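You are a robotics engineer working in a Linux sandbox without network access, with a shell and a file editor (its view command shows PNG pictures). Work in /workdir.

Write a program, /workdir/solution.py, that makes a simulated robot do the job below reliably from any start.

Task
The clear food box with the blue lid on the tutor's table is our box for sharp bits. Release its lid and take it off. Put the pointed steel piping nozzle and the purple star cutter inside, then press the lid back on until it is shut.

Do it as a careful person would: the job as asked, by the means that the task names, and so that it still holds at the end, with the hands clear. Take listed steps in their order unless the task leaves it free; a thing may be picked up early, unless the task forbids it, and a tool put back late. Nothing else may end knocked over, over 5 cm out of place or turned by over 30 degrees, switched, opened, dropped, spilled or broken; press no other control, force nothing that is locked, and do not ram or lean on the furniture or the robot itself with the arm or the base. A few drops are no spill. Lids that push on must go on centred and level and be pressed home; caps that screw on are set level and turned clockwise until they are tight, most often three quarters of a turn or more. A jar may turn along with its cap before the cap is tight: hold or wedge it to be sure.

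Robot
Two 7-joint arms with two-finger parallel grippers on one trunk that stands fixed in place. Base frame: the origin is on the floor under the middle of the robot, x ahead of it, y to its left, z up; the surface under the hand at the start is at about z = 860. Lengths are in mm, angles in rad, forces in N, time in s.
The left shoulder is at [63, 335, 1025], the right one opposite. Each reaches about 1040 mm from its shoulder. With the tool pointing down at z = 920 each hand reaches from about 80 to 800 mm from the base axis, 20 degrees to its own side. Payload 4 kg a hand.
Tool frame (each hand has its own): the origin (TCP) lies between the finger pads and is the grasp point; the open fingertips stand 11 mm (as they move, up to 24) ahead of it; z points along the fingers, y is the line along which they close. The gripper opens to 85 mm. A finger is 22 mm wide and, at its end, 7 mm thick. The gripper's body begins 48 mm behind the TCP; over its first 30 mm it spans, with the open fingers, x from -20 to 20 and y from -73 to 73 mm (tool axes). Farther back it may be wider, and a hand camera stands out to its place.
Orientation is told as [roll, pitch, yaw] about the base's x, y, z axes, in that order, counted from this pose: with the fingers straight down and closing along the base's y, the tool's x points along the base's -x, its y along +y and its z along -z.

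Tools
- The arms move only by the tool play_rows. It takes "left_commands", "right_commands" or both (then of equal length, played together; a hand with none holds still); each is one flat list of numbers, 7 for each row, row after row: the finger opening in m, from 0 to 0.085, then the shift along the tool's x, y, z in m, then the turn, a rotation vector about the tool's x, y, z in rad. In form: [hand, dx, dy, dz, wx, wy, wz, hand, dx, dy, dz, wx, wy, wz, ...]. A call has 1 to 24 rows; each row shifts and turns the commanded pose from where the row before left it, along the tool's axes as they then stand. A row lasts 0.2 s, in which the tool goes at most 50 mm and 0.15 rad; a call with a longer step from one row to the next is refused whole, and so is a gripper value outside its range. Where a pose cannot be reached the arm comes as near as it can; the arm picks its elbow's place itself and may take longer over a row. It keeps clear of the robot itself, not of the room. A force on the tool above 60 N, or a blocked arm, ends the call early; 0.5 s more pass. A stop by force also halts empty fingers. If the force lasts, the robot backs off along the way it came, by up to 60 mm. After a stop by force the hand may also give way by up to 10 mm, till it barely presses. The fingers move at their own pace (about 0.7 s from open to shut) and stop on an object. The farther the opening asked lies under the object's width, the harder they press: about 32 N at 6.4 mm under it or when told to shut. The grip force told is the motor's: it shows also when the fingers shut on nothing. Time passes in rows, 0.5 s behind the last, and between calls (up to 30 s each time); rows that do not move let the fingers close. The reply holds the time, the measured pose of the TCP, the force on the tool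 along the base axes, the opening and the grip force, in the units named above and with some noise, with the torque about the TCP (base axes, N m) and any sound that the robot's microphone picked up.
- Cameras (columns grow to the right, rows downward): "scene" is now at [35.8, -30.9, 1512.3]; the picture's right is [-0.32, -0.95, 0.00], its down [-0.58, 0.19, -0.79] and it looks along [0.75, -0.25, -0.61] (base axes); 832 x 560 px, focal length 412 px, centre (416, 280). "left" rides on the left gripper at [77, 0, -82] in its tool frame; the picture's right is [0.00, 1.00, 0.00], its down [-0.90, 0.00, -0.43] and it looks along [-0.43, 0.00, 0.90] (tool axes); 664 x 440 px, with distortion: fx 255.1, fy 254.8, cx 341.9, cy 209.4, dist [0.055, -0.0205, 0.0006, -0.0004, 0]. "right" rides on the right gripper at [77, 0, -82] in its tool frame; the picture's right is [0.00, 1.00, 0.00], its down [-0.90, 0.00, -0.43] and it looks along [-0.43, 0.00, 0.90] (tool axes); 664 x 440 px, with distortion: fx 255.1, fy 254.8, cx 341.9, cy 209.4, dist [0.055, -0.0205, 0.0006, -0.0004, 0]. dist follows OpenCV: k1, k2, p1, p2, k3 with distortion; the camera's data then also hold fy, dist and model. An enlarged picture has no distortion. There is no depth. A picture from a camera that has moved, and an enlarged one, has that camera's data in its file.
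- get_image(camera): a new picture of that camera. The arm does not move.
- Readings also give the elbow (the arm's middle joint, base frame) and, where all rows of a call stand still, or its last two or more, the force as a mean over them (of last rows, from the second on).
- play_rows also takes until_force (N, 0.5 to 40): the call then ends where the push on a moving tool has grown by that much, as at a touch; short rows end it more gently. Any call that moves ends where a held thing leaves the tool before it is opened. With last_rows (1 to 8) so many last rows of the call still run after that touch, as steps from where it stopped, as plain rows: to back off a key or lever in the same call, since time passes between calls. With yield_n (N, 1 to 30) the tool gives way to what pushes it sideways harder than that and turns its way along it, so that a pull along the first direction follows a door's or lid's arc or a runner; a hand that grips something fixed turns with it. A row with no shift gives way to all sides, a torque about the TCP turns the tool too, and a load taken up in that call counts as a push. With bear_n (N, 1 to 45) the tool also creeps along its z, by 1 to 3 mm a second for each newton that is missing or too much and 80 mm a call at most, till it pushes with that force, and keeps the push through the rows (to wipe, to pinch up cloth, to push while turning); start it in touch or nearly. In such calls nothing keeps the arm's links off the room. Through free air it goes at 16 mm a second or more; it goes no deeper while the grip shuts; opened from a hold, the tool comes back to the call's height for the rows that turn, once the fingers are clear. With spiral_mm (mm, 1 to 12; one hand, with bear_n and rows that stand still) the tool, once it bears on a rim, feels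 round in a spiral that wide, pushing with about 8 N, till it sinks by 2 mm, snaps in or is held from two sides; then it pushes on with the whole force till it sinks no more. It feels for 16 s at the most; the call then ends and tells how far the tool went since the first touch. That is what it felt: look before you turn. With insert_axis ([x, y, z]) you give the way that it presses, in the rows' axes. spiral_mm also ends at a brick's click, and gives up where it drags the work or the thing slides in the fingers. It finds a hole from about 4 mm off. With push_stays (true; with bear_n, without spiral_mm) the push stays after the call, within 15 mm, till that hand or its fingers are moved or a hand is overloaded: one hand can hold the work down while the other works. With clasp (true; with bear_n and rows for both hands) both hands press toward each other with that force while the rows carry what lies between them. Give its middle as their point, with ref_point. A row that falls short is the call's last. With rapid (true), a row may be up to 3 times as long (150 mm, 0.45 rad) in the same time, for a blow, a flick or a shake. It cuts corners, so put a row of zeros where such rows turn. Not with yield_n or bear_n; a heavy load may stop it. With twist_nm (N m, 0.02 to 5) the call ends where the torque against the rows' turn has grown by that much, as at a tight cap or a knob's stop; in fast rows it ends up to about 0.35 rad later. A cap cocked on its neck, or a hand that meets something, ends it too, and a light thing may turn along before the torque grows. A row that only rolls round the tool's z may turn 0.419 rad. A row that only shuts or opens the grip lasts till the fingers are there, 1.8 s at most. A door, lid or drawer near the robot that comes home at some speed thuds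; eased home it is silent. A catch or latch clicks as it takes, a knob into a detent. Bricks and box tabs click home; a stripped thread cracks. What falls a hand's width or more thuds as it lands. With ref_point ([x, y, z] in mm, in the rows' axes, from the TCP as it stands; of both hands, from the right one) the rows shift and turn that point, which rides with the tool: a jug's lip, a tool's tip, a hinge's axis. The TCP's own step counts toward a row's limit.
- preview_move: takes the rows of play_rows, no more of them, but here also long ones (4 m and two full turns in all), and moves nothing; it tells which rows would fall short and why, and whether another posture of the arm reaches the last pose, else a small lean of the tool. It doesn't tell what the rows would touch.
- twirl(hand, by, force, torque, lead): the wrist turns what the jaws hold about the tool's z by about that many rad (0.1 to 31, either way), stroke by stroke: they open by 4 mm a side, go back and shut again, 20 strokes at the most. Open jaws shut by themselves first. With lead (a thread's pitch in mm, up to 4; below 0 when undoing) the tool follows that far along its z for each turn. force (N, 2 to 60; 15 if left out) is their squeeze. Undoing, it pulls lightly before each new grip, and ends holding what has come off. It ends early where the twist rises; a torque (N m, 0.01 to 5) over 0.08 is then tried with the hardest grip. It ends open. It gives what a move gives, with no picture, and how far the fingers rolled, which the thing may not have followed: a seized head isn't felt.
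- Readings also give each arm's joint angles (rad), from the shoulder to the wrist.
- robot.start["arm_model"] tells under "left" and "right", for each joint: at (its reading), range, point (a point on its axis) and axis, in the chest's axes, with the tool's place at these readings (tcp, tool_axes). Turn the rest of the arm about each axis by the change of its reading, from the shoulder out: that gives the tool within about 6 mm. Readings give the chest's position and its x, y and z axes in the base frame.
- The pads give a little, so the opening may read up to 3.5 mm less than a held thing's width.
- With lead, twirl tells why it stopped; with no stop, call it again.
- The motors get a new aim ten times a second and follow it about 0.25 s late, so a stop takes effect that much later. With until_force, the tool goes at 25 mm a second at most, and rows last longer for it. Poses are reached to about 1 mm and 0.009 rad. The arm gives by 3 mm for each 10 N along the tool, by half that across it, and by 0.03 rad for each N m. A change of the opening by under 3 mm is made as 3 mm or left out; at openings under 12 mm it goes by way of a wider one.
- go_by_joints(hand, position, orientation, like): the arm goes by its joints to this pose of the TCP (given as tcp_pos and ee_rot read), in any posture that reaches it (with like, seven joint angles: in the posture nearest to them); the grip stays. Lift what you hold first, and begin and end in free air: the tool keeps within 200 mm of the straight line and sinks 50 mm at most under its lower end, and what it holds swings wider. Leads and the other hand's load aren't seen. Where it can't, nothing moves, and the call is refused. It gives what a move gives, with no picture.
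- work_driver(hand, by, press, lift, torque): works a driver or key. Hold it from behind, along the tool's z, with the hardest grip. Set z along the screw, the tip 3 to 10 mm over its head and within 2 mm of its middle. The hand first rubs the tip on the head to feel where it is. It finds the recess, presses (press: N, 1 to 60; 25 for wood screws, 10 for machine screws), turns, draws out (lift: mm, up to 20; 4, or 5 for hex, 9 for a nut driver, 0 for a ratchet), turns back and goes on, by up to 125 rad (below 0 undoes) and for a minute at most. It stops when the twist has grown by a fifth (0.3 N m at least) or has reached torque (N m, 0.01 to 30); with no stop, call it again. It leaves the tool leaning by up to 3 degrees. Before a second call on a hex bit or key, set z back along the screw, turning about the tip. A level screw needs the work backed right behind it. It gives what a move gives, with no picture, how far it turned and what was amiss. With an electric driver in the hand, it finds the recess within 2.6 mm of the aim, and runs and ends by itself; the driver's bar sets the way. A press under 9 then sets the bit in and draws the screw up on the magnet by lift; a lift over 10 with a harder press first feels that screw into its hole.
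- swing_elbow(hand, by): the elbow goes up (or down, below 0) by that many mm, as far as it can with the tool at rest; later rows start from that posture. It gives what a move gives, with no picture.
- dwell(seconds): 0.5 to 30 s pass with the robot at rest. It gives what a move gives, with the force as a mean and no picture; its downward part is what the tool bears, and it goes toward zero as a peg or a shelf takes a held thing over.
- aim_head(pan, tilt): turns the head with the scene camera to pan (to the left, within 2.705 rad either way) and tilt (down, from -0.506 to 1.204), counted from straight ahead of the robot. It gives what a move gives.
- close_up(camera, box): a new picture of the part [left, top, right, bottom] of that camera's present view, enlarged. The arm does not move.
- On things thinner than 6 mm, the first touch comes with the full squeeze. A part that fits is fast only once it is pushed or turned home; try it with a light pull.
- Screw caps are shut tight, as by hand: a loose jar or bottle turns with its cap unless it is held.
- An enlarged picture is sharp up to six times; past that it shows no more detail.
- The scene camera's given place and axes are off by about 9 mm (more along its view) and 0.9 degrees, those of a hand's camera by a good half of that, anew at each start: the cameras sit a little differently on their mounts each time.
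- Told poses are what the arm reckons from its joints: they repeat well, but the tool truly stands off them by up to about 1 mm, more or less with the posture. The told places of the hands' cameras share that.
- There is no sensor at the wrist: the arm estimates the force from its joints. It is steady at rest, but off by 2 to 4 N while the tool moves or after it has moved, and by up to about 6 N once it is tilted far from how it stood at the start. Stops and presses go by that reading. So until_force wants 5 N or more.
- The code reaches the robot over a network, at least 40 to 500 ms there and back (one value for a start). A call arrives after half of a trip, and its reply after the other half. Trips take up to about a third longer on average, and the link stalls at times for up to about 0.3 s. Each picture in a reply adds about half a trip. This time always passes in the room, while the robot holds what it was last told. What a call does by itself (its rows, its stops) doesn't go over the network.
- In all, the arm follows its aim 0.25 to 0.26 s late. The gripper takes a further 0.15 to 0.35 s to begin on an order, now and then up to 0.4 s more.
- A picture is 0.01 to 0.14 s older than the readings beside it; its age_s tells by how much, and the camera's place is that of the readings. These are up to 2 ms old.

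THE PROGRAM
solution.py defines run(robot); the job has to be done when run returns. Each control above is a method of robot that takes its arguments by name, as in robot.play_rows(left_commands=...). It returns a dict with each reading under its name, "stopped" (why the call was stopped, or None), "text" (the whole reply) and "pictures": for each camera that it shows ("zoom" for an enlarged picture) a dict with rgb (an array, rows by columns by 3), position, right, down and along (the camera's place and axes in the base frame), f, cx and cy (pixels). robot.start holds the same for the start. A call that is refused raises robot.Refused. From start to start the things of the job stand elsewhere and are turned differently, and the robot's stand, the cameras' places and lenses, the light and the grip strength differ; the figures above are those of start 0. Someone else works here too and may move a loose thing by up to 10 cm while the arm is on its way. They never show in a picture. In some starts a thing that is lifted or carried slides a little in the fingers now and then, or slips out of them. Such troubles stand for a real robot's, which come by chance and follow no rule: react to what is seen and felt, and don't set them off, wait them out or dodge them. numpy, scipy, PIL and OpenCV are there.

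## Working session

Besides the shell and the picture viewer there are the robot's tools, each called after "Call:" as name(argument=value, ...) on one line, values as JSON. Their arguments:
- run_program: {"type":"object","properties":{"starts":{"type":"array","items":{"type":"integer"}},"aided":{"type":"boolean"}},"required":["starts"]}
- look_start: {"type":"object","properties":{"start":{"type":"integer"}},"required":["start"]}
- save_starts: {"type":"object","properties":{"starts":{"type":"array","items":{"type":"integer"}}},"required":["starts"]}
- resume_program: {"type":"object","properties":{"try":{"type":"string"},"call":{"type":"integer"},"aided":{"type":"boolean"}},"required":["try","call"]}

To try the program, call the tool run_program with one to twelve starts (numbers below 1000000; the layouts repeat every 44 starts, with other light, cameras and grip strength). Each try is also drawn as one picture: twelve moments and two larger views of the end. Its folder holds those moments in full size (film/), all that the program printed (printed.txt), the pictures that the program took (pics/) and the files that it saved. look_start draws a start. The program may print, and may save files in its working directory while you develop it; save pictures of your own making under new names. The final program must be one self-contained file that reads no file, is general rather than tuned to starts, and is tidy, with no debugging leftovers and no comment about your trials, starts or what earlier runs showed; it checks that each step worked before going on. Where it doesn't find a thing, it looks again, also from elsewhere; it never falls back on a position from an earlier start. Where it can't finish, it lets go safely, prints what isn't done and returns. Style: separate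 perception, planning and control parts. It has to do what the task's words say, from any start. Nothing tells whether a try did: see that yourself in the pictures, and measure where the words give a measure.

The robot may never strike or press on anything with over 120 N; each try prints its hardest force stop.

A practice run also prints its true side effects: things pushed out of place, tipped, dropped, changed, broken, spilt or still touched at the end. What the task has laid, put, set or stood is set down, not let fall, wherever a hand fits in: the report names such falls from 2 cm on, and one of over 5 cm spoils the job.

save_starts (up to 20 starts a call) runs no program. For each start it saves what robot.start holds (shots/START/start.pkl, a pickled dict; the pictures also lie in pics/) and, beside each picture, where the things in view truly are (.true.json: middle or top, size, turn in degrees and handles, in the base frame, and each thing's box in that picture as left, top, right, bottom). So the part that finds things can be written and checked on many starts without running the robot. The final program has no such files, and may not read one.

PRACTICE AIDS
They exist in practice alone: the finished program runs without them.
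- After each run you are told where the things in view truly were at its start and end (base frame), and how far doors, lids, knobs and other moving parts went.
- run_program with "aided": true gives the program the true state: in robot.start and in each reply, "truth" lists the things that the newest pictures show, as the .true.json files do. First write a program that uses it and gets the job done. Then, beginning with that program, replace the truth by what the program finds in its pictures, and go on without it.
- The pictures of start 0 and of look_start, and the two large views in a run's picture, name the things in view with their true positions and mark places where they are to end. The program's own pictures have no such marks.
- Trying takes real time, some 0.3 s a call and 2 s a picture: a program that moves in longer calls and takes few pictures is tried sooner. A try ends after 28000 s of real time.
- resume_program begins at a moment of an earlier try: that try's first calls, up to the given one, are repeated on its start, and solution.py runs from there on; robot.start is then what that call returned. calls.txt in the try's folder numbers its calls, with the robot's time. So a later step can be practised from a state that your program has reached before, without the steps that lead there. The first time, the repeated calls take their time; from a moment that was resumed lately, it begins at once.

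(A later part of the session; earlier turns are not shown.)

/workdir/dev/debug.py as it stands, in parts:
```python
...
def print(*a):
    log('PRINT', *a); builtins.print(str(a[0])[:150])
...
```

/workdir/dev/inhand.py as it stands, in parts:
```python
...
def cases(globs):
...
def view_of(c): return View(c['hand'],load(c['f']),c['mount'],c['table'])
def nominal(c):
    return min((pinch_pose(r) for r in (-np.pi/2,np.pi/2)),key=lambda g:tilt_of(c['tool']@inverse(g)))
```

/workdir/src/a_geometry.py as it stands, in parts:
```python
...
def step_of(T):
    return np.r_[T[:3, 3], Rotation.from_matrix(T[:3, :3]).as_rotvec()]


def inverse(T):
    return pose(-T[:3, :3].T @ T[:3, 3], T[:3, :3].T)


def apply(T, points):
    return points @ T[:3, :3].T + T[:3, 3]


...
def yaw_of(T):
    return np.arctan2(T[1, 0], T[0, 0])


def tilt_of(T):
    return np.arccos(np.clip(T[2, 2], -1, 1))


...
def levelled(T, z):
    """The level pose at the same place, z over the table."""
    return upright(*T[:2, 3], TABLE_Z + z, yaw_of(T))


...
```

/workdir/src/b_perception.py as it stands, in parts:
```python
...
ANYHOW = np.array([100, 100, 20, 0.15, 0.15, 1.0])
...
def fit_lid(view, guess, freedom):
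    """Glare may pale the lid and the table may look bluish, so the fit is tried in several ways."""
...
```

```bash
cd /workdir; cat src/b_perception.py
```

```text
# =====================================================================================
# Perception
# =====================================================================================

class View:
    """A picture without distortion or colour cast, and the pose of its camera."""

    def __init__(self, camera, picture, mount, table):
        self.camera = camera
        self.f = float(picture['f'])
        self.centre = np.array([picture['cx'], picture['cy']]) - 0.5
        self.rgb = np.asarray(picture['rgb'], np.float32)
        if picture.get('dist') is not None:
            ideal = np.array([[self.f, 0, self.centre[0]], [0, self.f, self.centre[1]], [0, 0, 1]])
            lens = ideal.copy()
            lens[1, 1] = picture.get('fy', self.f)
            maps = cv2.initUndistortRectifyMap(lens, np.array(picture['dist'], float), None, ideal,
                                               self.rgb.shape[1::-1], cv2.CV_32FC1)
            self.rgb = cv2.remap(self.rgb, *maps, cv2.INTER_LINEAR, borderMode=cv2.BORDER_REPLICATE)
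        self.size = np.array(self.rgb.shape[1::-1])
        axes = np.column_stack([picture['right'], picture['down'], picture['along']])
        self.told = pose(picture['position'], Rotation.from_matrix(axes).as_matrix())
        self.pose = self.told @ mount
        cast = self.colour_cast(table)
        self.rgb = np.minimum(self.rgb / cast, 255 / cast.max())  # Glare stays white.
        logs = np.log(cv2.GaussianBlur(self.rgb, (0, 0), 0.7) + 15)
        self.red = logs[..., 0] - logs[..., 1]
        self.blue = logs[..., 2] - logs[..., 1]

    def colour_cast(self, table):
        """The tint of the grey table top."""
        grid = cuboid(np.linspace(-0.7, 0.9, 70) * TABLE_HALF[0],
                      np.linspace(-0.8, 0.8, 120) * TABLE_HALF[1], [0])
        colours = self.sample(self.rgb, apply(table, grid)[None])[0] + 1
        tints = colours / colours[:, 1:2]
        grey = (colours[:, 1] > 70) & (colours.max(1) < 250) & (np.abs(np.log(tints)).max(1) < 0.17)
        return np.median(tints[grey], 0) if grey.sum() > 20 else np.ones(3, np.float32)

    def pixels(self, in_camera):
        return self.centre + self.f * in_camera[..., :2] / np.maximum(in_camera[..., 2:], 1.0)

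    def project(self, points):
        return self.pixels(apply(inverse(self.pose), points))

    def shows(self, points):
        pixels = self.project(points)
        return ((pixels >= 0) & (pixels < self.size - 1)).all(-1)

    def ray(self, pixel):
        direction = self.pose[:3, :3] @ np.r_[(pixel - self.centre) / self.f, 1]
        return self.pose[:3, 3], direction / np.linalg.norm(direction)

    def sample(self, image, points):
        pixels = self.project(points).astype(np.float32)
        return cv2.remap(image, pixels[..., 0], pixels[..., 1], cv2.INTER_LINEAR)

    def mask(self, shape, T):
        """Where a shape at this pose lies in the picture."""
        mask = np.zeros(self.rgb.shape[:2], np.float32)
        for part in shape:
            part = apply(inverse(self.pose) @ T, part)
            if (part[:, 2] > 20).any():
                pixels = np.clip(self.pixels(part[part[:, 2] > 20]), -1e4, 1e4)
                cv2.fillConvexPoly(mask, cv2.convexHull(pixels.round().astype(np.int32)), 1.0)
        return mask


def ramp(values, low, high):
    return np.clip((values - low) / (high - low), 0, 1).astype(np.float32)


def lid_colour(view):
    return ramp(view.blue - view.red, 0.05, 0.14) * ramp(view.red, 0.0, -0.03)


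def star_colour(view):
    return (ramp(view.blue, 0.05, 0.18) * ramp(view.red, -0.02, 0.04)
            * ramp(view.blue - view.red, -0.03, 0.04))


def icing_colour(view):
    return (ramp(view.red, 0.04, 0.15) * ramp(view.blue, -0.04, 0.02)
            * ramp(view.red - view.blue, 0.0, 0.06) * ramp(view.rgb[..., 0], 40, 70))


def tan_colour(view):
    return ramp(view.red - view.blue, 0.07, 0.2) * ramp(view.blue, -0.02, -0.06)


def dark_colour(view):
    return ramp(view.rgb.max(-1), 120, 70)


def centroid(image):
    moments = cv2.moments(image)
    return np.array([moments['m10'], moments['m01']]) / max(moments['m00'], 1e-6)


def rounded_distance(points, half_length, half_width, radius):
    """Signed distance in the plane from a rounded rectangle."""
    x = np.abs(points[..., 0]) - (half_length - radius)
    y = np.abs(points[..., 1]) - (half_width - radius)
    return np.hypot(np.maximum(x, 0), np.maximum(y, 0)) + np.minimum(np.maximum(x, y), 0) - radius


def plane_grid(half, step):
    xs, ys = (np.arange(-int(h / step), int(h / step) + 1) * step for h in half)
    return np.stack([*np.meshgrid(xs, ys, indexing='ij'), np.zeros((len(xs), len(ys)))], -1)


def patch_scores(view, colour, table, z, outline, bands, step, yaw=0.0):
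    """For each place on the table, how well a colour fills an outline at height z and ends there.

    bands are two ranges of distance from the outline: the one to be filled and the one to be free.
    """
    grid = plane_grid(TABLE_HALF + 100, step)
    chart = view.sample(colour, apply(table @ shift(z=z), grid))
    cells = plane_grid([np.hypot(*outline[:2]) + bands[1][1]] * 2, step)
    distance = rounded_distance(apply(turn(z=-yaw), cells), *outline)
    inside, outside = ((distance >= low) & (distance <= high) for low, high in bands)
    kernel = (inside / inside.sum() - outside / outside.sum()).astype(np.float32)
    on_table = rounded_distance(grid, *TABLE_HALF, 0) < 25 - 0.8 * outline[1]
    return on_table * cv2.filter2D(chart, -1, kernel, borderType=cv2.BORDER_CONSTANT)


def peaks(scores, table, step, least, count=1):
    """The best few places that score at least so much, as poses on the table."""
    grid = plane_grid(TABLE_HALF + 100, step)
    places = []
    while len(places) < count and scores.max() >= least:
        top = grid[scores >= scores.max() - 1e-3]
        place = top[len(top) // 2]
        places.append(table @ shift(*place))
        scores = np.where(np.linalg.norm(grid - place, axis=-1) < 50, 0, scores)
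    return places


def find_table(view, guess):
    """The table top, from where it ends against the wooden floor."""
    step = 5.0
    grid = plane_grid(TABLE_HALF + 350, step)
    cells = plane_grid(TABLE_HALF + 60, step)
    distance = rounded_distance(cells, *TABLE_HALF, 0)
    free_edges = cells[..., 0] > 100 - TABLE_HALF[0]
    kernel = (np.sign(distance) * (np.abs(distance) < 50) * free_edges).astype(np.float32)
    floor = ramp(view.red - view.blue, 0.12, 0.3)
    found = []
    for yaw in np.radians(np.arange(-20, 20.1, 0.5)):
        frame = guess @ turn(z=yaw)
        scores = cv2.filter2D(view.sample(floor, apply(frame, grid)), -1, kernel,
                              borderType=cv2.BORDER_CONSTANT) / (kernel > 0).sum()
        found.append((scores.max(), frame @ shift(*grid.reshape(-1, 3)[scores.argmax()])))
    score, table = max(found, key=lambda entry: entry[0])
    return table if score > 0.25 else None


def find_cake(view, table):
    """The cake, by its black board and the bluish tier on it."""
    board = patch_scores(view, dark_colour(view), table, 12, (122,) * 3, [(-18, -3), (6, 22)], 3.0)
    bluish = ramp(view.blue - view.red, 0.03, 0.1)
    tier = patch_scores(view, bluish, table, 70, (95,) * 3, [(-95, -10), (100, 110)], 3.0)
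    samples = partial(outline_samples, view, CAKE_SHAPE[:1], covers=CAKE_SHAPE[1:])
    for rough in peaks(board * ramp(tier, 0, 0.3), table, 3.0, 0.1):
        return fit_outline(view, -view.rgb.mean(-1), samples, rough, ON_A_LEVEL, 20.0).pose
    return None


def find_cookie(view, table):
    scores = patch_scores(view, tan_colour(view), table, 6, (35,) * 3, [(-35, -4), (6, 16)], 2.0)
    return next(iter(peaks(scores, table, 2.0, 0.45)), None)


def off_cake(view, scene):
    if scene.cake is None:
        return np.float32(1)
    return 1 - view.mask(CAKE_SHAPE[1:], scene.cake)


def along_polygon(corners, spacing):
    """Evenly spaced points round a polygon, and the number of the side that each lies on."""
    sides = np.roll(corners, -1, 0) - corners
    ends = np.r_[0, np.cumsum(np.linalg.norm(sides, axis=1))]
    along = np.arange(spacing / 2, ends[-1], spacing)
    side = np.searchsorted(ends, along) - 1
    return corners[side] + sides[side] * ((along - ends[side]) / np.diff(ends)[side])[:, None], side


def outline_samples(view, shape, T, spacing=2.0, covers=()):
    """Points of a shape that lie on its outline in the picture, and the outline's normals there.

    covers are further parts that only hide some of the outline.
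    """
    to_camera = inverse(view.pose) @ T
    hulls = []
    for part in (*shape, *covers):
        pixels = view.pixels(apply(to_camera, part))
        order = cv2.convexHull(pixels.astype(np.float32), returnPoints=False)[:, 0]
        sides = np.roll(pixels[order], -1, 0) - pixels[order]
        normals = sides[:, ::-1] * [1, -1] / (np.linalg.norm(sides, axis=1, keepdims=True) + 1e-9)
        hulls.append((part[order], normals, (pixels[order] * normals).sum(1)))
    all_points, all_normals = [], []
    for corners, normals, _ in hulls[:len(shape)]:
        points, side = along_polygon(corners, spacing)
        just_outside = view.pixels(apply(to_camera, points)) + 0.3 * normals[side]
        free = np.all([(just_outside @ n.T - d).max(1) > 0 for _, n, d in hulls], 0)
        all_points.append(points[free])
        all_normals.append(normals[side][free])
    return np.vstack(all_points), np.vstack(all_normals)


def profiles(image, pixels, normals, offsets):
    """The image along each normal; not a number outside the picture."""
    grid = (pixels[:, None] + offsets[:, None] * normals[:, None]).astype(np.float32)
    return cv2.remap(image, grid[..., 0], grid[..., 1], cv2.INTER_LINEAR, borderValue=np.nan)


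def steepest_fall(image, pixels, normals, reach):
    """How far out along each normal the image falls most steeply, and how steeply."""
    offsets = np.arange(-reach - 1, reach + 1.01, 0.5)
    values = profiles(image, pixels, normals, offsets)
    fall = np.nan_to_num(values[:, :-2] - values[:, 2:])
    peak = fall[:, 1:-1].argmax(1) + 1
    before, top, after = (fall[np.arange(len(peak)), peak + k] for k in (-1, 0, 1))
    fine = np.clip((after - before) / np.maximum(2 * top - before - after, 1e-6), -2, 2)
    return offsets[peak + 1] + 0.25 * fine, top


@dataclass
class Sighting:
    """A shape fitted to a picture: its pose, and the outline points that support it."""
    view: View
    pose: np.ndarray
    points: np.ndarray
    normals: np.ndarray
    pixels: np.ndarray
    support: float


ON_A_LEVEL = np.array([100, 100, 1e-3, 1e-5, 1e-5, 1.0])
ANYHOW = np.array([100, 100, 20, 0.15, 0.15, 1.0])


def fit_outline(view, image, samples, guess, freedom, reach):
    """Move a thing from a guess, as far as freedom lets it, until its outline lies on the edges.

    samples gives the outline's points and normals for a pose; the image falls along the normals.
    """
    T = guess
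    scale = view.f / np.linalg.norm(view.pose[:3, 3] - guess[:3, 3])
    for span in np.maximum(np.array([1, 1, 0.6, 0.35, 0.2, 0, 0]) * reach * scale, max(2.0, 1.5 * scale)):
        points, normals = samples(T)
        to_camera = inverse(view.pose) @ T
        local = apply(to_camera, points)
        pixels, depth = view.pixels(local), np.maximum(local[:, 2:], 1.0)
        offsets, fall = steepest_fall(image, pixels, normals, span)
        edge = fall > max(3.0, 0.3 * np.percentile(fall, 85))
        slope = np.column_stack([normals, -(normals * local[:, :2] / depth).sum(1)])
        slope = slope * view.f / depth @ to_camera[:3, :3]
        jacobian = np.hstack([slope, np.cross(points, slope)])
        strayed, step = step_of(inverse(guess) @ T), np.zeros(6)
        for width in (span, span / 2, span / 3, span / 4):
            weights = edge / (1 + ((offsets - jacobian @ step) / width) ** 2) ** 2
            step = np.linalg.solve(jacobian.T @ (jacobian * weights[:, None]) + np.diag(freedom ** -2),
                                   jacobian.T @ (weights * offsets) - strayed / freedom ** 2)
        T = T @ nudge(step)
    good = edge & (np.abs(offsets - jacobian @ step) < max(1.0, scale))
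    found = pixels + offsets[:, None] * normals
    return Sighting(view, T, points[good], normals[good], found[good], good.mean())


def fit_lid(view, guess, freedom):
    """Glare may pale the lid and the table may look bluish, so the fit is tried in several ways."""
    blueness = cv2.GaussianBlur(np.maximum(view.rgb[..., 2] - view.rgb[..., 0], -3), (0, 0), 0.7)
    pale, deep = (level * np.tanh(blueness / level) for level in (22, 60))
    samples = partial(outline_samples, view, LID_SHAPE, covers=LID_FLAPS)
    roughs = [fit_outline(view, image, samples, guess, freedom, reach).pose
              for image, reach in ((pale, 12.0), (deep, 12.0), (pale, 4.0))]
    return max((fit_outline(view, deep, samples, rough, freedom, 2.0) for rough in roughs),
               key=lambda sighting: sighting.support)


def on_level(sighting, z):
    """The pose of a sighted lid that is known to lie level, with its skirt z over the table."""
    view = sighting.view
    place = at_height(view.ray(view.project(sighting.pose[:3, 3])), TABLE_Z + z)
    rough = upright(*place, yaw_of(sighting.pose))
    return rough if view.camera == 'scene' else fit_lid(view, rough, ON_A_LEVEL).pose


def spot_lid(view, scene, z):
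    """Roughly where the lid is, if its skirt is about z over the table."""
    blue = lid_colour(view) * off_cake(view, scene)
    yaws = np.radians(np.arange(0, 180, 6))
    scores = [patch_scores(view, blue, scene.table, z + 10, (85, 49, 29), [(-49, -3), (6, 26)], 4.0, yaw)
              for yaw in yaws]
    best = np.argmax(np.max(scores, (1, 2)))
    places = peaks(scores[best], scene.table, 4.0, 0.3)
    return places[0] @ upright(0, 0, z, yaws[best]) if places else None


def line_chart(view, frame, half, step):
    """The fine lines in a level plane, as complex numbers with twice their normal's angle.

    Faint lines count as much as strong ones, and dark or coloured things do not count.
    """
    grey = view.rgb.mean(-1)
    plain = (grey > 0.4 * np.percentile(grey, 70)) & (np.abs(view.red - view.blue) < 0.15)
    plain = cv2.erode(plain.astype(np.float32), np.ones((7, 7)))
    places = apply(frame, plane_grid(half, step))
    scale = view.f / np.linalg.norm(view.pose[:3, 3] - frame[:3, 3])
    lightness = cv2.GaussianBlur(np.log(grey + 15), (0, 0), max(0.7, 0.5 * step * scale))
    along_x, along_y = np.gradient(view.sample(lightness, places), step)
    slope = along_x + 1j * along_y
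    return slope ** 2 / (np.abs(slope) ** 2 + 0.006 ** 2) * view.sample(plain, places)


def band_scores(chart, outline, width, step, yaw):
    """For each place, how well lines run along a band inside an outline, and not just outside it."""
    distance = rounded_distance(apply(turn(z=-yaw), plane_grid([92, 92], step)), *outline)
    band = ramp(distance, 1, -0.5) * ramp(distance, -width - 1, -width + 0.5)
    beyond = (distance > 2) & (distance < 6)
    along_x, along_y = np.gradient(distance, step)
    kernel = (along_x + 1j * along_y) ** 2 * (band / band.sum() - 0.5 * beyond / beyond.sum())
    return sum(cv2.matchTemplate(part(chart).astype(np.float32), part(kernel).astype(np.float32), cv2.TM_CCORR)
               for part in (np.real, np.imag))


def spot_box(view, guess, reach, swing, step):
    """The clear box within reach and swing of a guess, by the lines of its flange, and a score."""
    chart = line_chart(view, guess @ shift(z=FLANGE_Z), [reach + 92] * 2, step)
    places = plane_grid([reach] * 2, step)
    best = guess, 0.0
    for yaw in np.linspace(-swing, swing, 2 * int(swing * 50 / step) + 1):
        scores = band_scores(chart, FLANGE, FLANGE_WIDTH, step, yaw)
        if scores.max() > best[1]:
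            best = guess @ upright(*places.reshape(-1, 3)[scores.argmax()], yaw), scores.max()
    return best


def spot_stars(view, scene, least, count=1):
    """The places that look most like the star. From straight above only its thin rim is purple."""
    purple = cv2.dilate(star_colour(view) * off_cake(view, scene), np.ones((3, 3)))
    scores = patch_scores(view, purple, scene.table, STAR_HEIGHT / 2, (27,) * 3, [(-27, -2), (10, 22)], 2.0)
    return peaks(scores, scene.table, 2.0, least, count)


def fit_star(view, rough, shape):
    """Turn a shape until it covers the purple blob near a rough pose best, then fit its outline."""
    around = view.mask([cuboid([-45, 45], [-45, 45], [0, 40])], rough)
    contours = cv2.findContours((star_colour(view) * around > 0.4).astype(np.uint8),
                                cv2.RETR_EXTERNAL, cv2.CHAIN_APPROX_SIMPLE)[0]
    blob = cv2.drawContours(np.zeros_like(around), contours, -1, 1.0, cv2.FILLED)
    middle = at_height(view.ray(centroid(blob)), rough[2, 3] + np.vstack(shape)[:, 2].mean())
    guesses = [upright(*middle[:2], rough[2, 3], yaw) for yaw in np.radians(np.arange(0, 180, 6))]
    guess = min(guesses, key=lambda T: np.abs(view.mask(shape, T) - blob).sum())
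    purple = 100 * np.clip(view.blue, 0, 0.35)
    return fit_outline(view, purple, partial(outline_samples, view, shape, spacing=1.5), guess, ON_A_LEVEL, 4.0)


def spot_icings(view, scene, least, count=1):
    """The rays to what looks most like the pink icing on the nozzle."""
    pink = icing_colour(view) * off_cake(view, scene)
    scores = patch_scores(view, pink, scene.table, 22, (8,) * 3, [(-8, 0), (14, 24)], 2.0)
    return [view.ray(icing_middle(view, place)) for place in peaks(scores, scene.table, 2.0, least, count)]


def icing_middle(view, place):
    """The middle of the icing's outline. Bright light leaves only a trace of its colour."""
    near, around = (view.mask([cuboid([-half, half], [-half, half], [8, 36])], place) > 0 for half in (18, 30))
    red, blue = (cv2.GaussianBlur(tint, (0, 0), 1) - np.median(tint[around]) for tint in (view.red, view.blue))
    count, patches, facts, _ = cv2.connectedComponentsWithStats(np.uint8(near & (red > 0.04) & (blue > -0.02)))
    if count == 1:
        return view.project(place[:3, 3] + ICING_Z * UP)
    areas = facts[1:, cv2.CC_STAT_AREA]
    outline = cv2.convexHull(cv2.findNonZero(np.uint8(np.r_[False, areas > 0.1 * areas.max()][patches])))
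    return centroid(cv2.fillConvexPoly(np.zeros(patches.shape, np.float32), outline, 1.0))


def lying_nozzle(view, icing):
    """The pose of a nozzle on its side: the steel cone runs from the icing where the picture is busy."""
    grey = np.log(view.rgb.mean(-1) + 15)
    scale = view.f / np.linalg.norm(view.pose[:3, 3] - icing)
    busy = np.abs(grey - cv2.GaussianBlur(grey, (0, 0), 4 * scale)) * (1 - icing_colour(view))
    cone = filled((-14, 4), (-8, 8), (10, 10), 1.0)
    poses = [upright(*icing[:2], TABLE_Z, yaw) @ shift(x=-LYING_ICING_X)
             for yaw in np.radians(np.arange(0, 360, 4))]
    scores = np.array([view.sample(busy, apply(T, cone)[None]).mean() for T in poses])
    weights = np.maximum(scores - 0.7 * scores.max(), 0) * [T[:3, 0] @ poses[scores.argmax()][:3, 0] > 0.6
                                                            for T in poses]
    x, y, _ = weights @ np.array(poses)[:, :3, 0]
    return upright(*icing[:2], TABLE_Z, np.arctan2(y, x)) @ shift(x=-LYING_ICING_X)


def at_height(ray, z):
    origin, direction = ray
    return origin + direction * (z - origin[2]) / direction[2]


def meeting_point(rays):
    """The point nearest to all rays, and how far it lies from the farthest."""
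    across = [np.eye(3) - np.outer(direction, direction) for _, direction in rays]
    point = np.linalg.lstsq(sum(across), sum(a @ ray[0] for a, ray in zip(across, rays)), rcond=None)[0]
    return point, max(np.linalg.norm(a @ (point - ray[0])) for a, ray in zip(across, rays))


def solve_mount(sightings, lid, lid_spread, mount_spread, pixel_spread=1.0):
    """How a camera truly sits on its mount, from its sightings of the shut lid.

    Returns the mount's correction, the lid's pose and the misfit in pixels.
    """
    spread = np.r_[mount_spread, lid_spread, np.tile([0.3] * 3 + [0.002] * 3, len(sightings))]

    def unpack(values):
        values = values * spread
        return nudge(values[:6]), lid @ upright(*values[6:8], 0, values[8]), values[9:].reshape(-1, 6)

    def misfits(values, wobbly=True):
        mount, lid_pose, wobbles = unpack(values)
        errors = []
        for sighting, wobble in zip(sightings, wobbles):
            same_way = sighting.pose[:3, 0] @ lid[:3, 0] > 0
            camera = sighting.view.told @ mount @ nudge(wobble * wobbly)
            local = apply(inverse(camera) @ lid_pose @ turn(z=0 if same_way else np.pi), sighting.points)
            errors.append(((sighting.view.pixels(local) - sighting.pixels) * sighting.normals).sum(1))
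        return np.concatenate(errors)

    best = least_squares(lambda values: np.r_[misfits(values) / pixel_spread, values], np.zeros(len(spread))).x
    return *unpack(best)[:2], np.sqrt(np.mean(misfits(best, wobbly=False) ** 2))


class Eyes:
    """Takes pictures and finds the things in them: roughly in a wide one, then in an enlarged one."""

    def __init__(self, body, scene):
        self.body, self.scene = body, scene
        self.mounts = {camera: np.eye(4) for camera in ('scene', *HANDS)}

    def look(self, camera):
        picture = self.body.call('get_image', camera=camera)['pictures'][camera]
        return View(camera, picture, self.mounts[camera], self.scene.table)

    def enlarge(self, view, T, half_sizes):
        """A close-up of a block around a pose."""
        pixels = view.project(apply(T, cuboid(*[(-half, half) for half in half_sizes])))
        low, high = pixels.min(0), pixels.max(0)
        half = view.size * np.clip(((high - low) / view.size).max() / 2, 1 / 12, 1 / 2)
        if half[0] > 0.4 * view.size[0]:
            return view
        middle = np.clip((low + high) / 2, half, view.size - half)
        box = [int(round(edge)) for edge in (*(middle - half), *(middle + half))]
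        picture = self.body.call('close_up', camera=view.camera, box=box)['pictures']['zoom']
        return View(view.camera, picture, self.mounts[view.camera], self.scene.table)

    def lid(self, view, z, freedom):
        """A sighting of the lid, whose skirt is about z over the table, or None."""
        guesses = [T for T in (self.scene.lid, spot_lid(view, self.scene, z)) if T is not None]
        if not guesses:
            return None
        blue = lid_colour(view) * off_cake(view, self.scene) + 0.05
        rough = max((fit_lid(view, guess, freedom) for guess in guesses),
                    key=lambda fit: fit.support * (blue * view.mask(LID_SHAPE, fit.pose)).sum()).pose
        sighting = fit_lid(self.enlarge(view, raised(rough, 5), (105, 65, 15)), rough, freedom)
        plausible = -25 < sighting.pose[2, 3] - TABLE_Z < 110 and tilt_of(sighting.pose) < 0.9
        return sighting if plausible and sighting.support > 0.5 else None

    def box(self, view, last):
        """The pose of the open box, where it last was unless it shows better nearby, or None."""
        around = self.enlarge(view, raised(last, RIM_Z), (200, 170, 0))
        here, here_score = spot_box(around, last, 6, 0.06, 1.0)
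        there, there_score = spot_box(around, last, 120, 0.7, 1.0)
        if there_score > max(0.29, 1.2 * here_score):
            here = there
        elif here_score < 0.22:
            return None
        return spot_box(self.enlarge(view, raised(here, RIM_Z), (94, 58, 0)), here, 3, 0.035, 0.25)[0]

    def star(self, view, z):
        """The pose of the star, which rests z over the table, and whether it is tipped; or None."""
        for rough in spot_stars(view, self.scene, 0.03, 3):
            near = self.enlarge(view, raised(rough, 20), (45, 45, 20))
            for place in spot_stars(near, self.scene, 0.08):
                flat, tipped = (fit_star(near, raised(place, z), shape) for shape in (STAR_SHAPE, TIPPED_STAR_SHAPE))
                best = max(flat, tipped, key=lambda sighting: sighting.support)
                if best.support > 0.4:
                    return best.pose, best is tipped
        return None

    def icing(self, view):
        """A close-up of the nozzle and the ray to its icing, or None."""
        doubtful = None
        for rough in spot_icings(view, self.scene, 0.05, 3):
            near = self.enlarge(view, pose(at_height(rough, TABLE_Z + 22)), (42, 42, 10))
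            for ray in spot_icings(near, self.scene, 0.55):
                return near, ray
            for ray in spot_icings(near, self.scene, 0.33):
                doubtful = doubtful or (near, ray)
        return doubtful
```

```bash
cd /workdir; sed -n 305,322p src/c_planning.py; cat dev/debug.py; cat dev/inhand.py; cat build.sh; cat lg; ls dev
```

```text
            if not len(batch):
                continue
            postures = np.tile(now, (len(batch), 1, 1))
            if not from_here:
                postures = arm.postures_for(routes[batch, 0])
            batch, totals = (np.repeat(values, postures.shape[1]) for values in (batch, totals))
            postures, reached = arm.track(postures.reshape(-1, 7), routes[batch, 0], 3)
            path, marks = [postures], [0]
            for k, leg in enumerate(legs):
                for goals in stations(routes[batch, k], routes[batch, k + 1], 2 * leg.steps).swapaxes(0, 1)[1:]:
                    postures, arrived = arm.track(postures, goals, 3)
                    reached &= arrived
                    path.append(postures)
                marks.append(len(path) - 1)
            path = np.stack(path, 1)
            room = clearances(around, arm.links(path[:, ::2]).reshape(len(path), -1, 3), 55).min(0)
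            totals = totals + arm.strain(path) + np.exp(-np.abs(room) / 20)
            totals += 0.12 * np.abs(path[:, 0] - now).max(1)


# ---- development only
import builtins, time, traceback, sys
np.set_printoptions(suppress=True, precision=1, linewidth=200)
_log = open('log.txt', 'w')
_clock = [0.0]
def log(*a): builtins.print('%6.1f' % _clock[0], *a, file=_log, flush=True)
def print(*a):
    log('PRINT', *a); builtins.print(str(a[0])[:150])
def fmt(T):
    if T is None: return 'None'
    return '(%.1f %.1f %.1f y%.1f t%.1f)' % (*T[:3, 3], np.degrees(yaw_of(T)), np.degrees(tilt_of(T)))
_truth = {}
_NAMES = {'food box': 'box', 'used piping nozzle': 'nozzle', 'star cookie cutter': 'star', 'lid': 'lid'}
_ncall = [0]
_call = Body.call
def call(self, control, **kw):
    reply = _call(self, control, **kw); _clock[0] = reply.get('clock', _clock[0]); _ncall[0] += 1
    T = reply.get('truth')
    if T:
        for t in (T.get('things', T) if isinstance(T, dict) else T):
            if t['name'] in _NAMES: _truth[_NAMES[t['name']]] = (t['centre'], t.get('yaw'), t.get('tilt'), round(_clock[0]))
    h = kw.get('hand') or next((x for x in HANDS if x + '_commands' in kw), None)
    extra = [l for l in reply['text'].split('\n') if not l.startswith(('left_', 'right_', 'chest', 'head ', 'clock', 'stopped')) and 'allow a turn' not in l and l.strip()]
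    if h:
        log('   #%d' % _ncall[0], control[:4], h[0], len(kw.get(h + '_commands', [])) // 7, {k: v for k, v in kw.items() if k in ('until_force', 'bear_n')} or '', reply[h + '_tcp_pos'], reply[h + '_ee_rot'], 'F', reply[h + '_contact_force'], 'M', reply[h + '_moment'], 'gap', reply[h + '_finger_gap'], ('STOP ' + reply['stopped'][:90]) if reply['stopped'] else '', [e[:120] for e in extra] or '')
    return reply
Body.call = call
def wrap(cls, name, show=None):
    f = getattr(cls, name)
    def g(self, *a, **k):
        if show is None: log('>>', name, *[x for x in a if isinstance(x, str)], '#%d' % _ncall[0])
        r = f(self, *a, **k)
        if show: show(self, r, *a, **k)
        return r
    setattr(cls, name, g)
for _n in 'hook_lid seat_lid open_box make_room take_lid park_lid lay_lid_down put_lid_on press_lid set_aside put_in let_go search survey set_down'.split(): wrap(Job, _n)
wrap(Job, 'locate', lambda s, r, name, view: log(' = ', name, view.camera, r and fmt(getattr(s.scene, name)), 'TIPPED' if name in s.scene.tipped else '', 'truth', _truth.get(name)))
wrap(Job, 'lid_in_hand', lambda s, r, hand, grip: log(' =  in hand', step_of(grip @ inverse(r)) * [1, 1, 1, 57.3, 57.3, 57.3], fmt(s.body.tool(hand) @ inverse(r)), _truth.get('lid')))
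wrap(Job, 'begin', lambda s, r, *a, **k: log(' -  plan', r.hand, 'cost %.1f' % r.cost, fmt(r.spot), r.postures[0].round(2).tolist(), s.body.posture(r.hand).round(2).tolist()))
_solve = solve_mount
def solve_mount(*a):
    r = _solve(*a); log(' =  mount', step_of(r[0]) * [1, 1, 1, 1000, 1000, 1000], fmt(r[1]), 'misfit %.2f' % r[2], [round(float(s.support), 2) for s in a[0]], _truth.get('lid')); return r
_fit = fit_outline
_spot_box = spot_box
def spot_box(*a):
    r = _spot_box(*a); _supports.append(round(float(r[1]), 2)); return r
def fit_outline(view, image, shape, *a, **k):
    r = _fit(view, image, shape, *a, **k); _supports.append(round(float(r.support), 2)); return r
_supports = []
for _n in ('lid', 'box', 'star'):
    def _show(s, r, *a, _n=_n, **k):
        log('      fit', _n, _supports[-3:]); _supports.clear()
    wrap(Eyes, _n, _show)
_meet = meeting_point
def meeting_point(rays):
    r = _meet(rays); log('      icing', r[0], '%.1f' % r[1]); return r
import pickle, copy
_meta = []
_vinit = View.__init__
def _vi(self, camera, picture, *a):
    _vinit(self, camera, picture, *a); self.key = int(np.asarray(picture['rgb']).astype(np.int64).sum())
    if _meta and _open[0]: _meta[-1]['zoom_keys'].append(self.key)
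View.__init__ = _vi
_open = [False]
def _record(kind, eyes, view, **kw):
    sc = eyes.scene
    _meta.append(dict(kind=kind, key=view.key, zoom_keys=[], camera=view.camera, told=view.told, f=view.f, mount=eyes.mounts[view.camera], scene=dict(vars(sc)), truth=copy.deepcopy(_truth), t=_clock[0], **kw))
    pickle.dump(_meta, open('meta.pkl', 'wb'))
for _n in ('lid', 'box', 'star', 'icing'):
    def _mk(_n, f):
        def g(self, view, *a):
            _record(_n, self, view, args=a); _open[0] = True
            try: return f(self, view, *a)
            finally:
                _open[0] = False; pickle.dump(_meta, open('meta.pkl', 'wb'))
        return g
    setattr(Eyes, _n, _mk(_n, getattr(Eyes, _n)))
_run = run
def run(robot):
    t = time.process_time()
    try: _run(robot)
    except BaseException:
        log(traceback.format_exc()); raise
    log('END cpu %.0f calls %d' % (time.process_time() - t, _ncall[0]))
"""in-hand pictures of the runs, with the truth"""
from off import *
import re
def cases(globs):
    for run in sorted(sum((glob.glob(g) for g in globs),[])):
        try: M=pickle.load(open(run+'/meta.pkl','rb'))
        except Exception: continue
        fs=sorted(glob.glob(run+'/pics/*_right.json')+glob.glob(run+'/pics/*_left.json'),key=lambda f:int(f.split('/')[-1].split('_')[0]))
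        J={f:json.load(open(f)) for f in fs}; tool={}; hand=None; used=set()
        for l in open(run+'/log.txt'):
            g=re.search(r'#\d+ (?:play|go_b) (\w) .*?\[(\S+), (\S+), (\S+)\] \[(\S+), (\S+), (\S+)\].*gap (\S+)',l)
            if g:
                h={'l':'left','r':'right'}[g[1]]
                tool[h]=pose([float(g[i]) for i in (2,3,4)],Rotation.from_euler('xyz',[float(g[i]) for i in (5,6,7)]).as_matrix()@FINGERS_DOWN)
                if 15<float(g[8])<24: hand=h
            if '>> lay_lid' in l or '>> hook' in l or '>> seat' in l or '>> take_lid' in l: stage=l.split()[2]
            m=re.search(r'in hand .*\((\S+) (\S+) (\S+) y(\S+) t(\S+)\) \(\[(\S+), (\S+), (\S+)\], (\S+), (\S+),',l)
            if not m: continue
            cam=apply(tool[hand],np.array([77,0,-82.]))
            f=min((f for f in fs if hand in f.split('/')[-1]),key=lambda f:np.linalg.norm(J[f]['position']-cam))
            if np.linalg.norm(J[f]['position']-cam)>3: continue
            mt=[x for x in M if x['camera']==hand][-1]
            v=[float(m[i]) for i in range(1,11)]
            yield dict(run=run,t=l.split()[0],f=f[:-5],hand=hand,mount=mt['mount'],table=mt['scene']['table'],tool=tool[hand],est=v[:5],truth=v[5:],stage=stage)
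def view_of(c): return View(c['hand'],load(c['f']),c['mount'],c['table'])
def nominal(c):
    return min((pinch_pose(r) for r in (-np.pi/2,np.pi/2)),key=lambda g:tilt_of(c['tool']@inverse(g)))
#!/bin/bash
cd /workdir
cat src/[a-z]_*.py > solution.py
[ "$1" = final ] || cat dev/debug.py "$@" >> solution.py
python -m py_compile solution.py
#!/bin/bash
grep -v 'go_b\|fit ' /workdir/runs/$1/log.txt | sed 's/ M \[[^]]*\]//' | cut -c1-${2:-170}
base.py
debug.py
e1.py
e2.py
inhand.py
jobsim.py
lay.py
list.py
meas.py
mont.py
off.py
pics_of.py
plansim.py
reg.py
regshow.py
sub.py
```

```bash
cd /workdir; cat > /tmp/t1.py <<'E'
from inhand import *
C=list(cases(['runs/03[6-9]_*']))
pickle.dump(C,open('/tmp/inhand.pkl','wb'))
print(len(C))
R=[]
for c in C:
    v=view_of(c); g=nominal(c); guess=c['tool']@inverse(g)
    row=[]
    for fr in (ANYHOW,np.array([100,100,20,0.15,0.15,1e-5]),np.array([100,100,20,0.15,1e-5,1e-5])):
        s=fit_lid(v,guess,fr)
        T=s.pose
        ctr=apply(T,np.array([0,0,8.]))
        dy=(np.degrees(yaw_of(T))-c['truth'][3]+90)%180-90
        row.append([*(inverse(levelled(T,0))[:3,:3]@(ctr-c['truth'][:3])),dy,np.degrees(tilt_of(T))-c['truth'][4],s.support,*(np.degrees(step_of(inverse(guess)@T)[3:]))])
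    R.append(row)
R=np.array(R); pickle.dump(R,open('/tmp/R.pkl','wb'))
np.set_printoptions(precision=2,suppress=True,linewidth=200)
for k in range(3):
    print(k); print(np.percentile(R[:,k],[2,10,50,90,98],axis=0))
E
time ./py /tmp/t1.py
```

```text
108
0
[[-3.   -0.93 -2.18 -1.1  -1.12  0.65 -5.27 -0.96 -1.52]
 [-1.68 -0.29 -1.13 -0.65 -0.5   0.69 -3.57 -0.61 -0.91]
 [-0.23  1.09 -0.31  0.23  0.28  0.77 -0.33  0.25  0.03]
 [ 1.37  2.83  0.35  1.86  1.07  0.86  1.98  1.21  1.27]
 [ 2.46  3.73  0.78  2.72  1.46  0.88  5.71  1.97  2.11]]
1
[[-2.35 -1.11 -1.29 -1.16 -0.92  0.62 -5.4  -0.76 -0.01]
 [-1.67 -0.61 -1.03 -0.51 -0.67  0.68 -3.57 -0.37 -0.  ]
 [-0.11  0.83 -0.26  0.23  0.22  0.77 -0.33  0.22  0.  ]
 [ 1.5   2.19  0.45  0.96  0.95  0.84  1.87  0.55  0.  ]
 [ 2.74  2.87  0.78  2.    1.32  0.88  5.81  0.77  0.  ]]
2
[[-2.41 -1.15 -1.23 -1.21 -1.03  0.59 -5.54 -0.   -0.  ]
 [-1.35 -0.71 -1.02 -0.5  -0.73  0.64 -3.55 -0.   -0.  ]
 [ 0.06  0.73 -0.21  0.21  0.22  0.73 -0.42  0.   -0.  ]
 [ 1.63  1.99  0.46  0.99  0.98  0.83  1.94  0.    0.  ]
 [ 2.89  2.66  0.79  1.9   1.24  0.86  5.71  0.    0.  ]]
real	0m23.422s
user	0m22.690s
sys	0m0.400s
```

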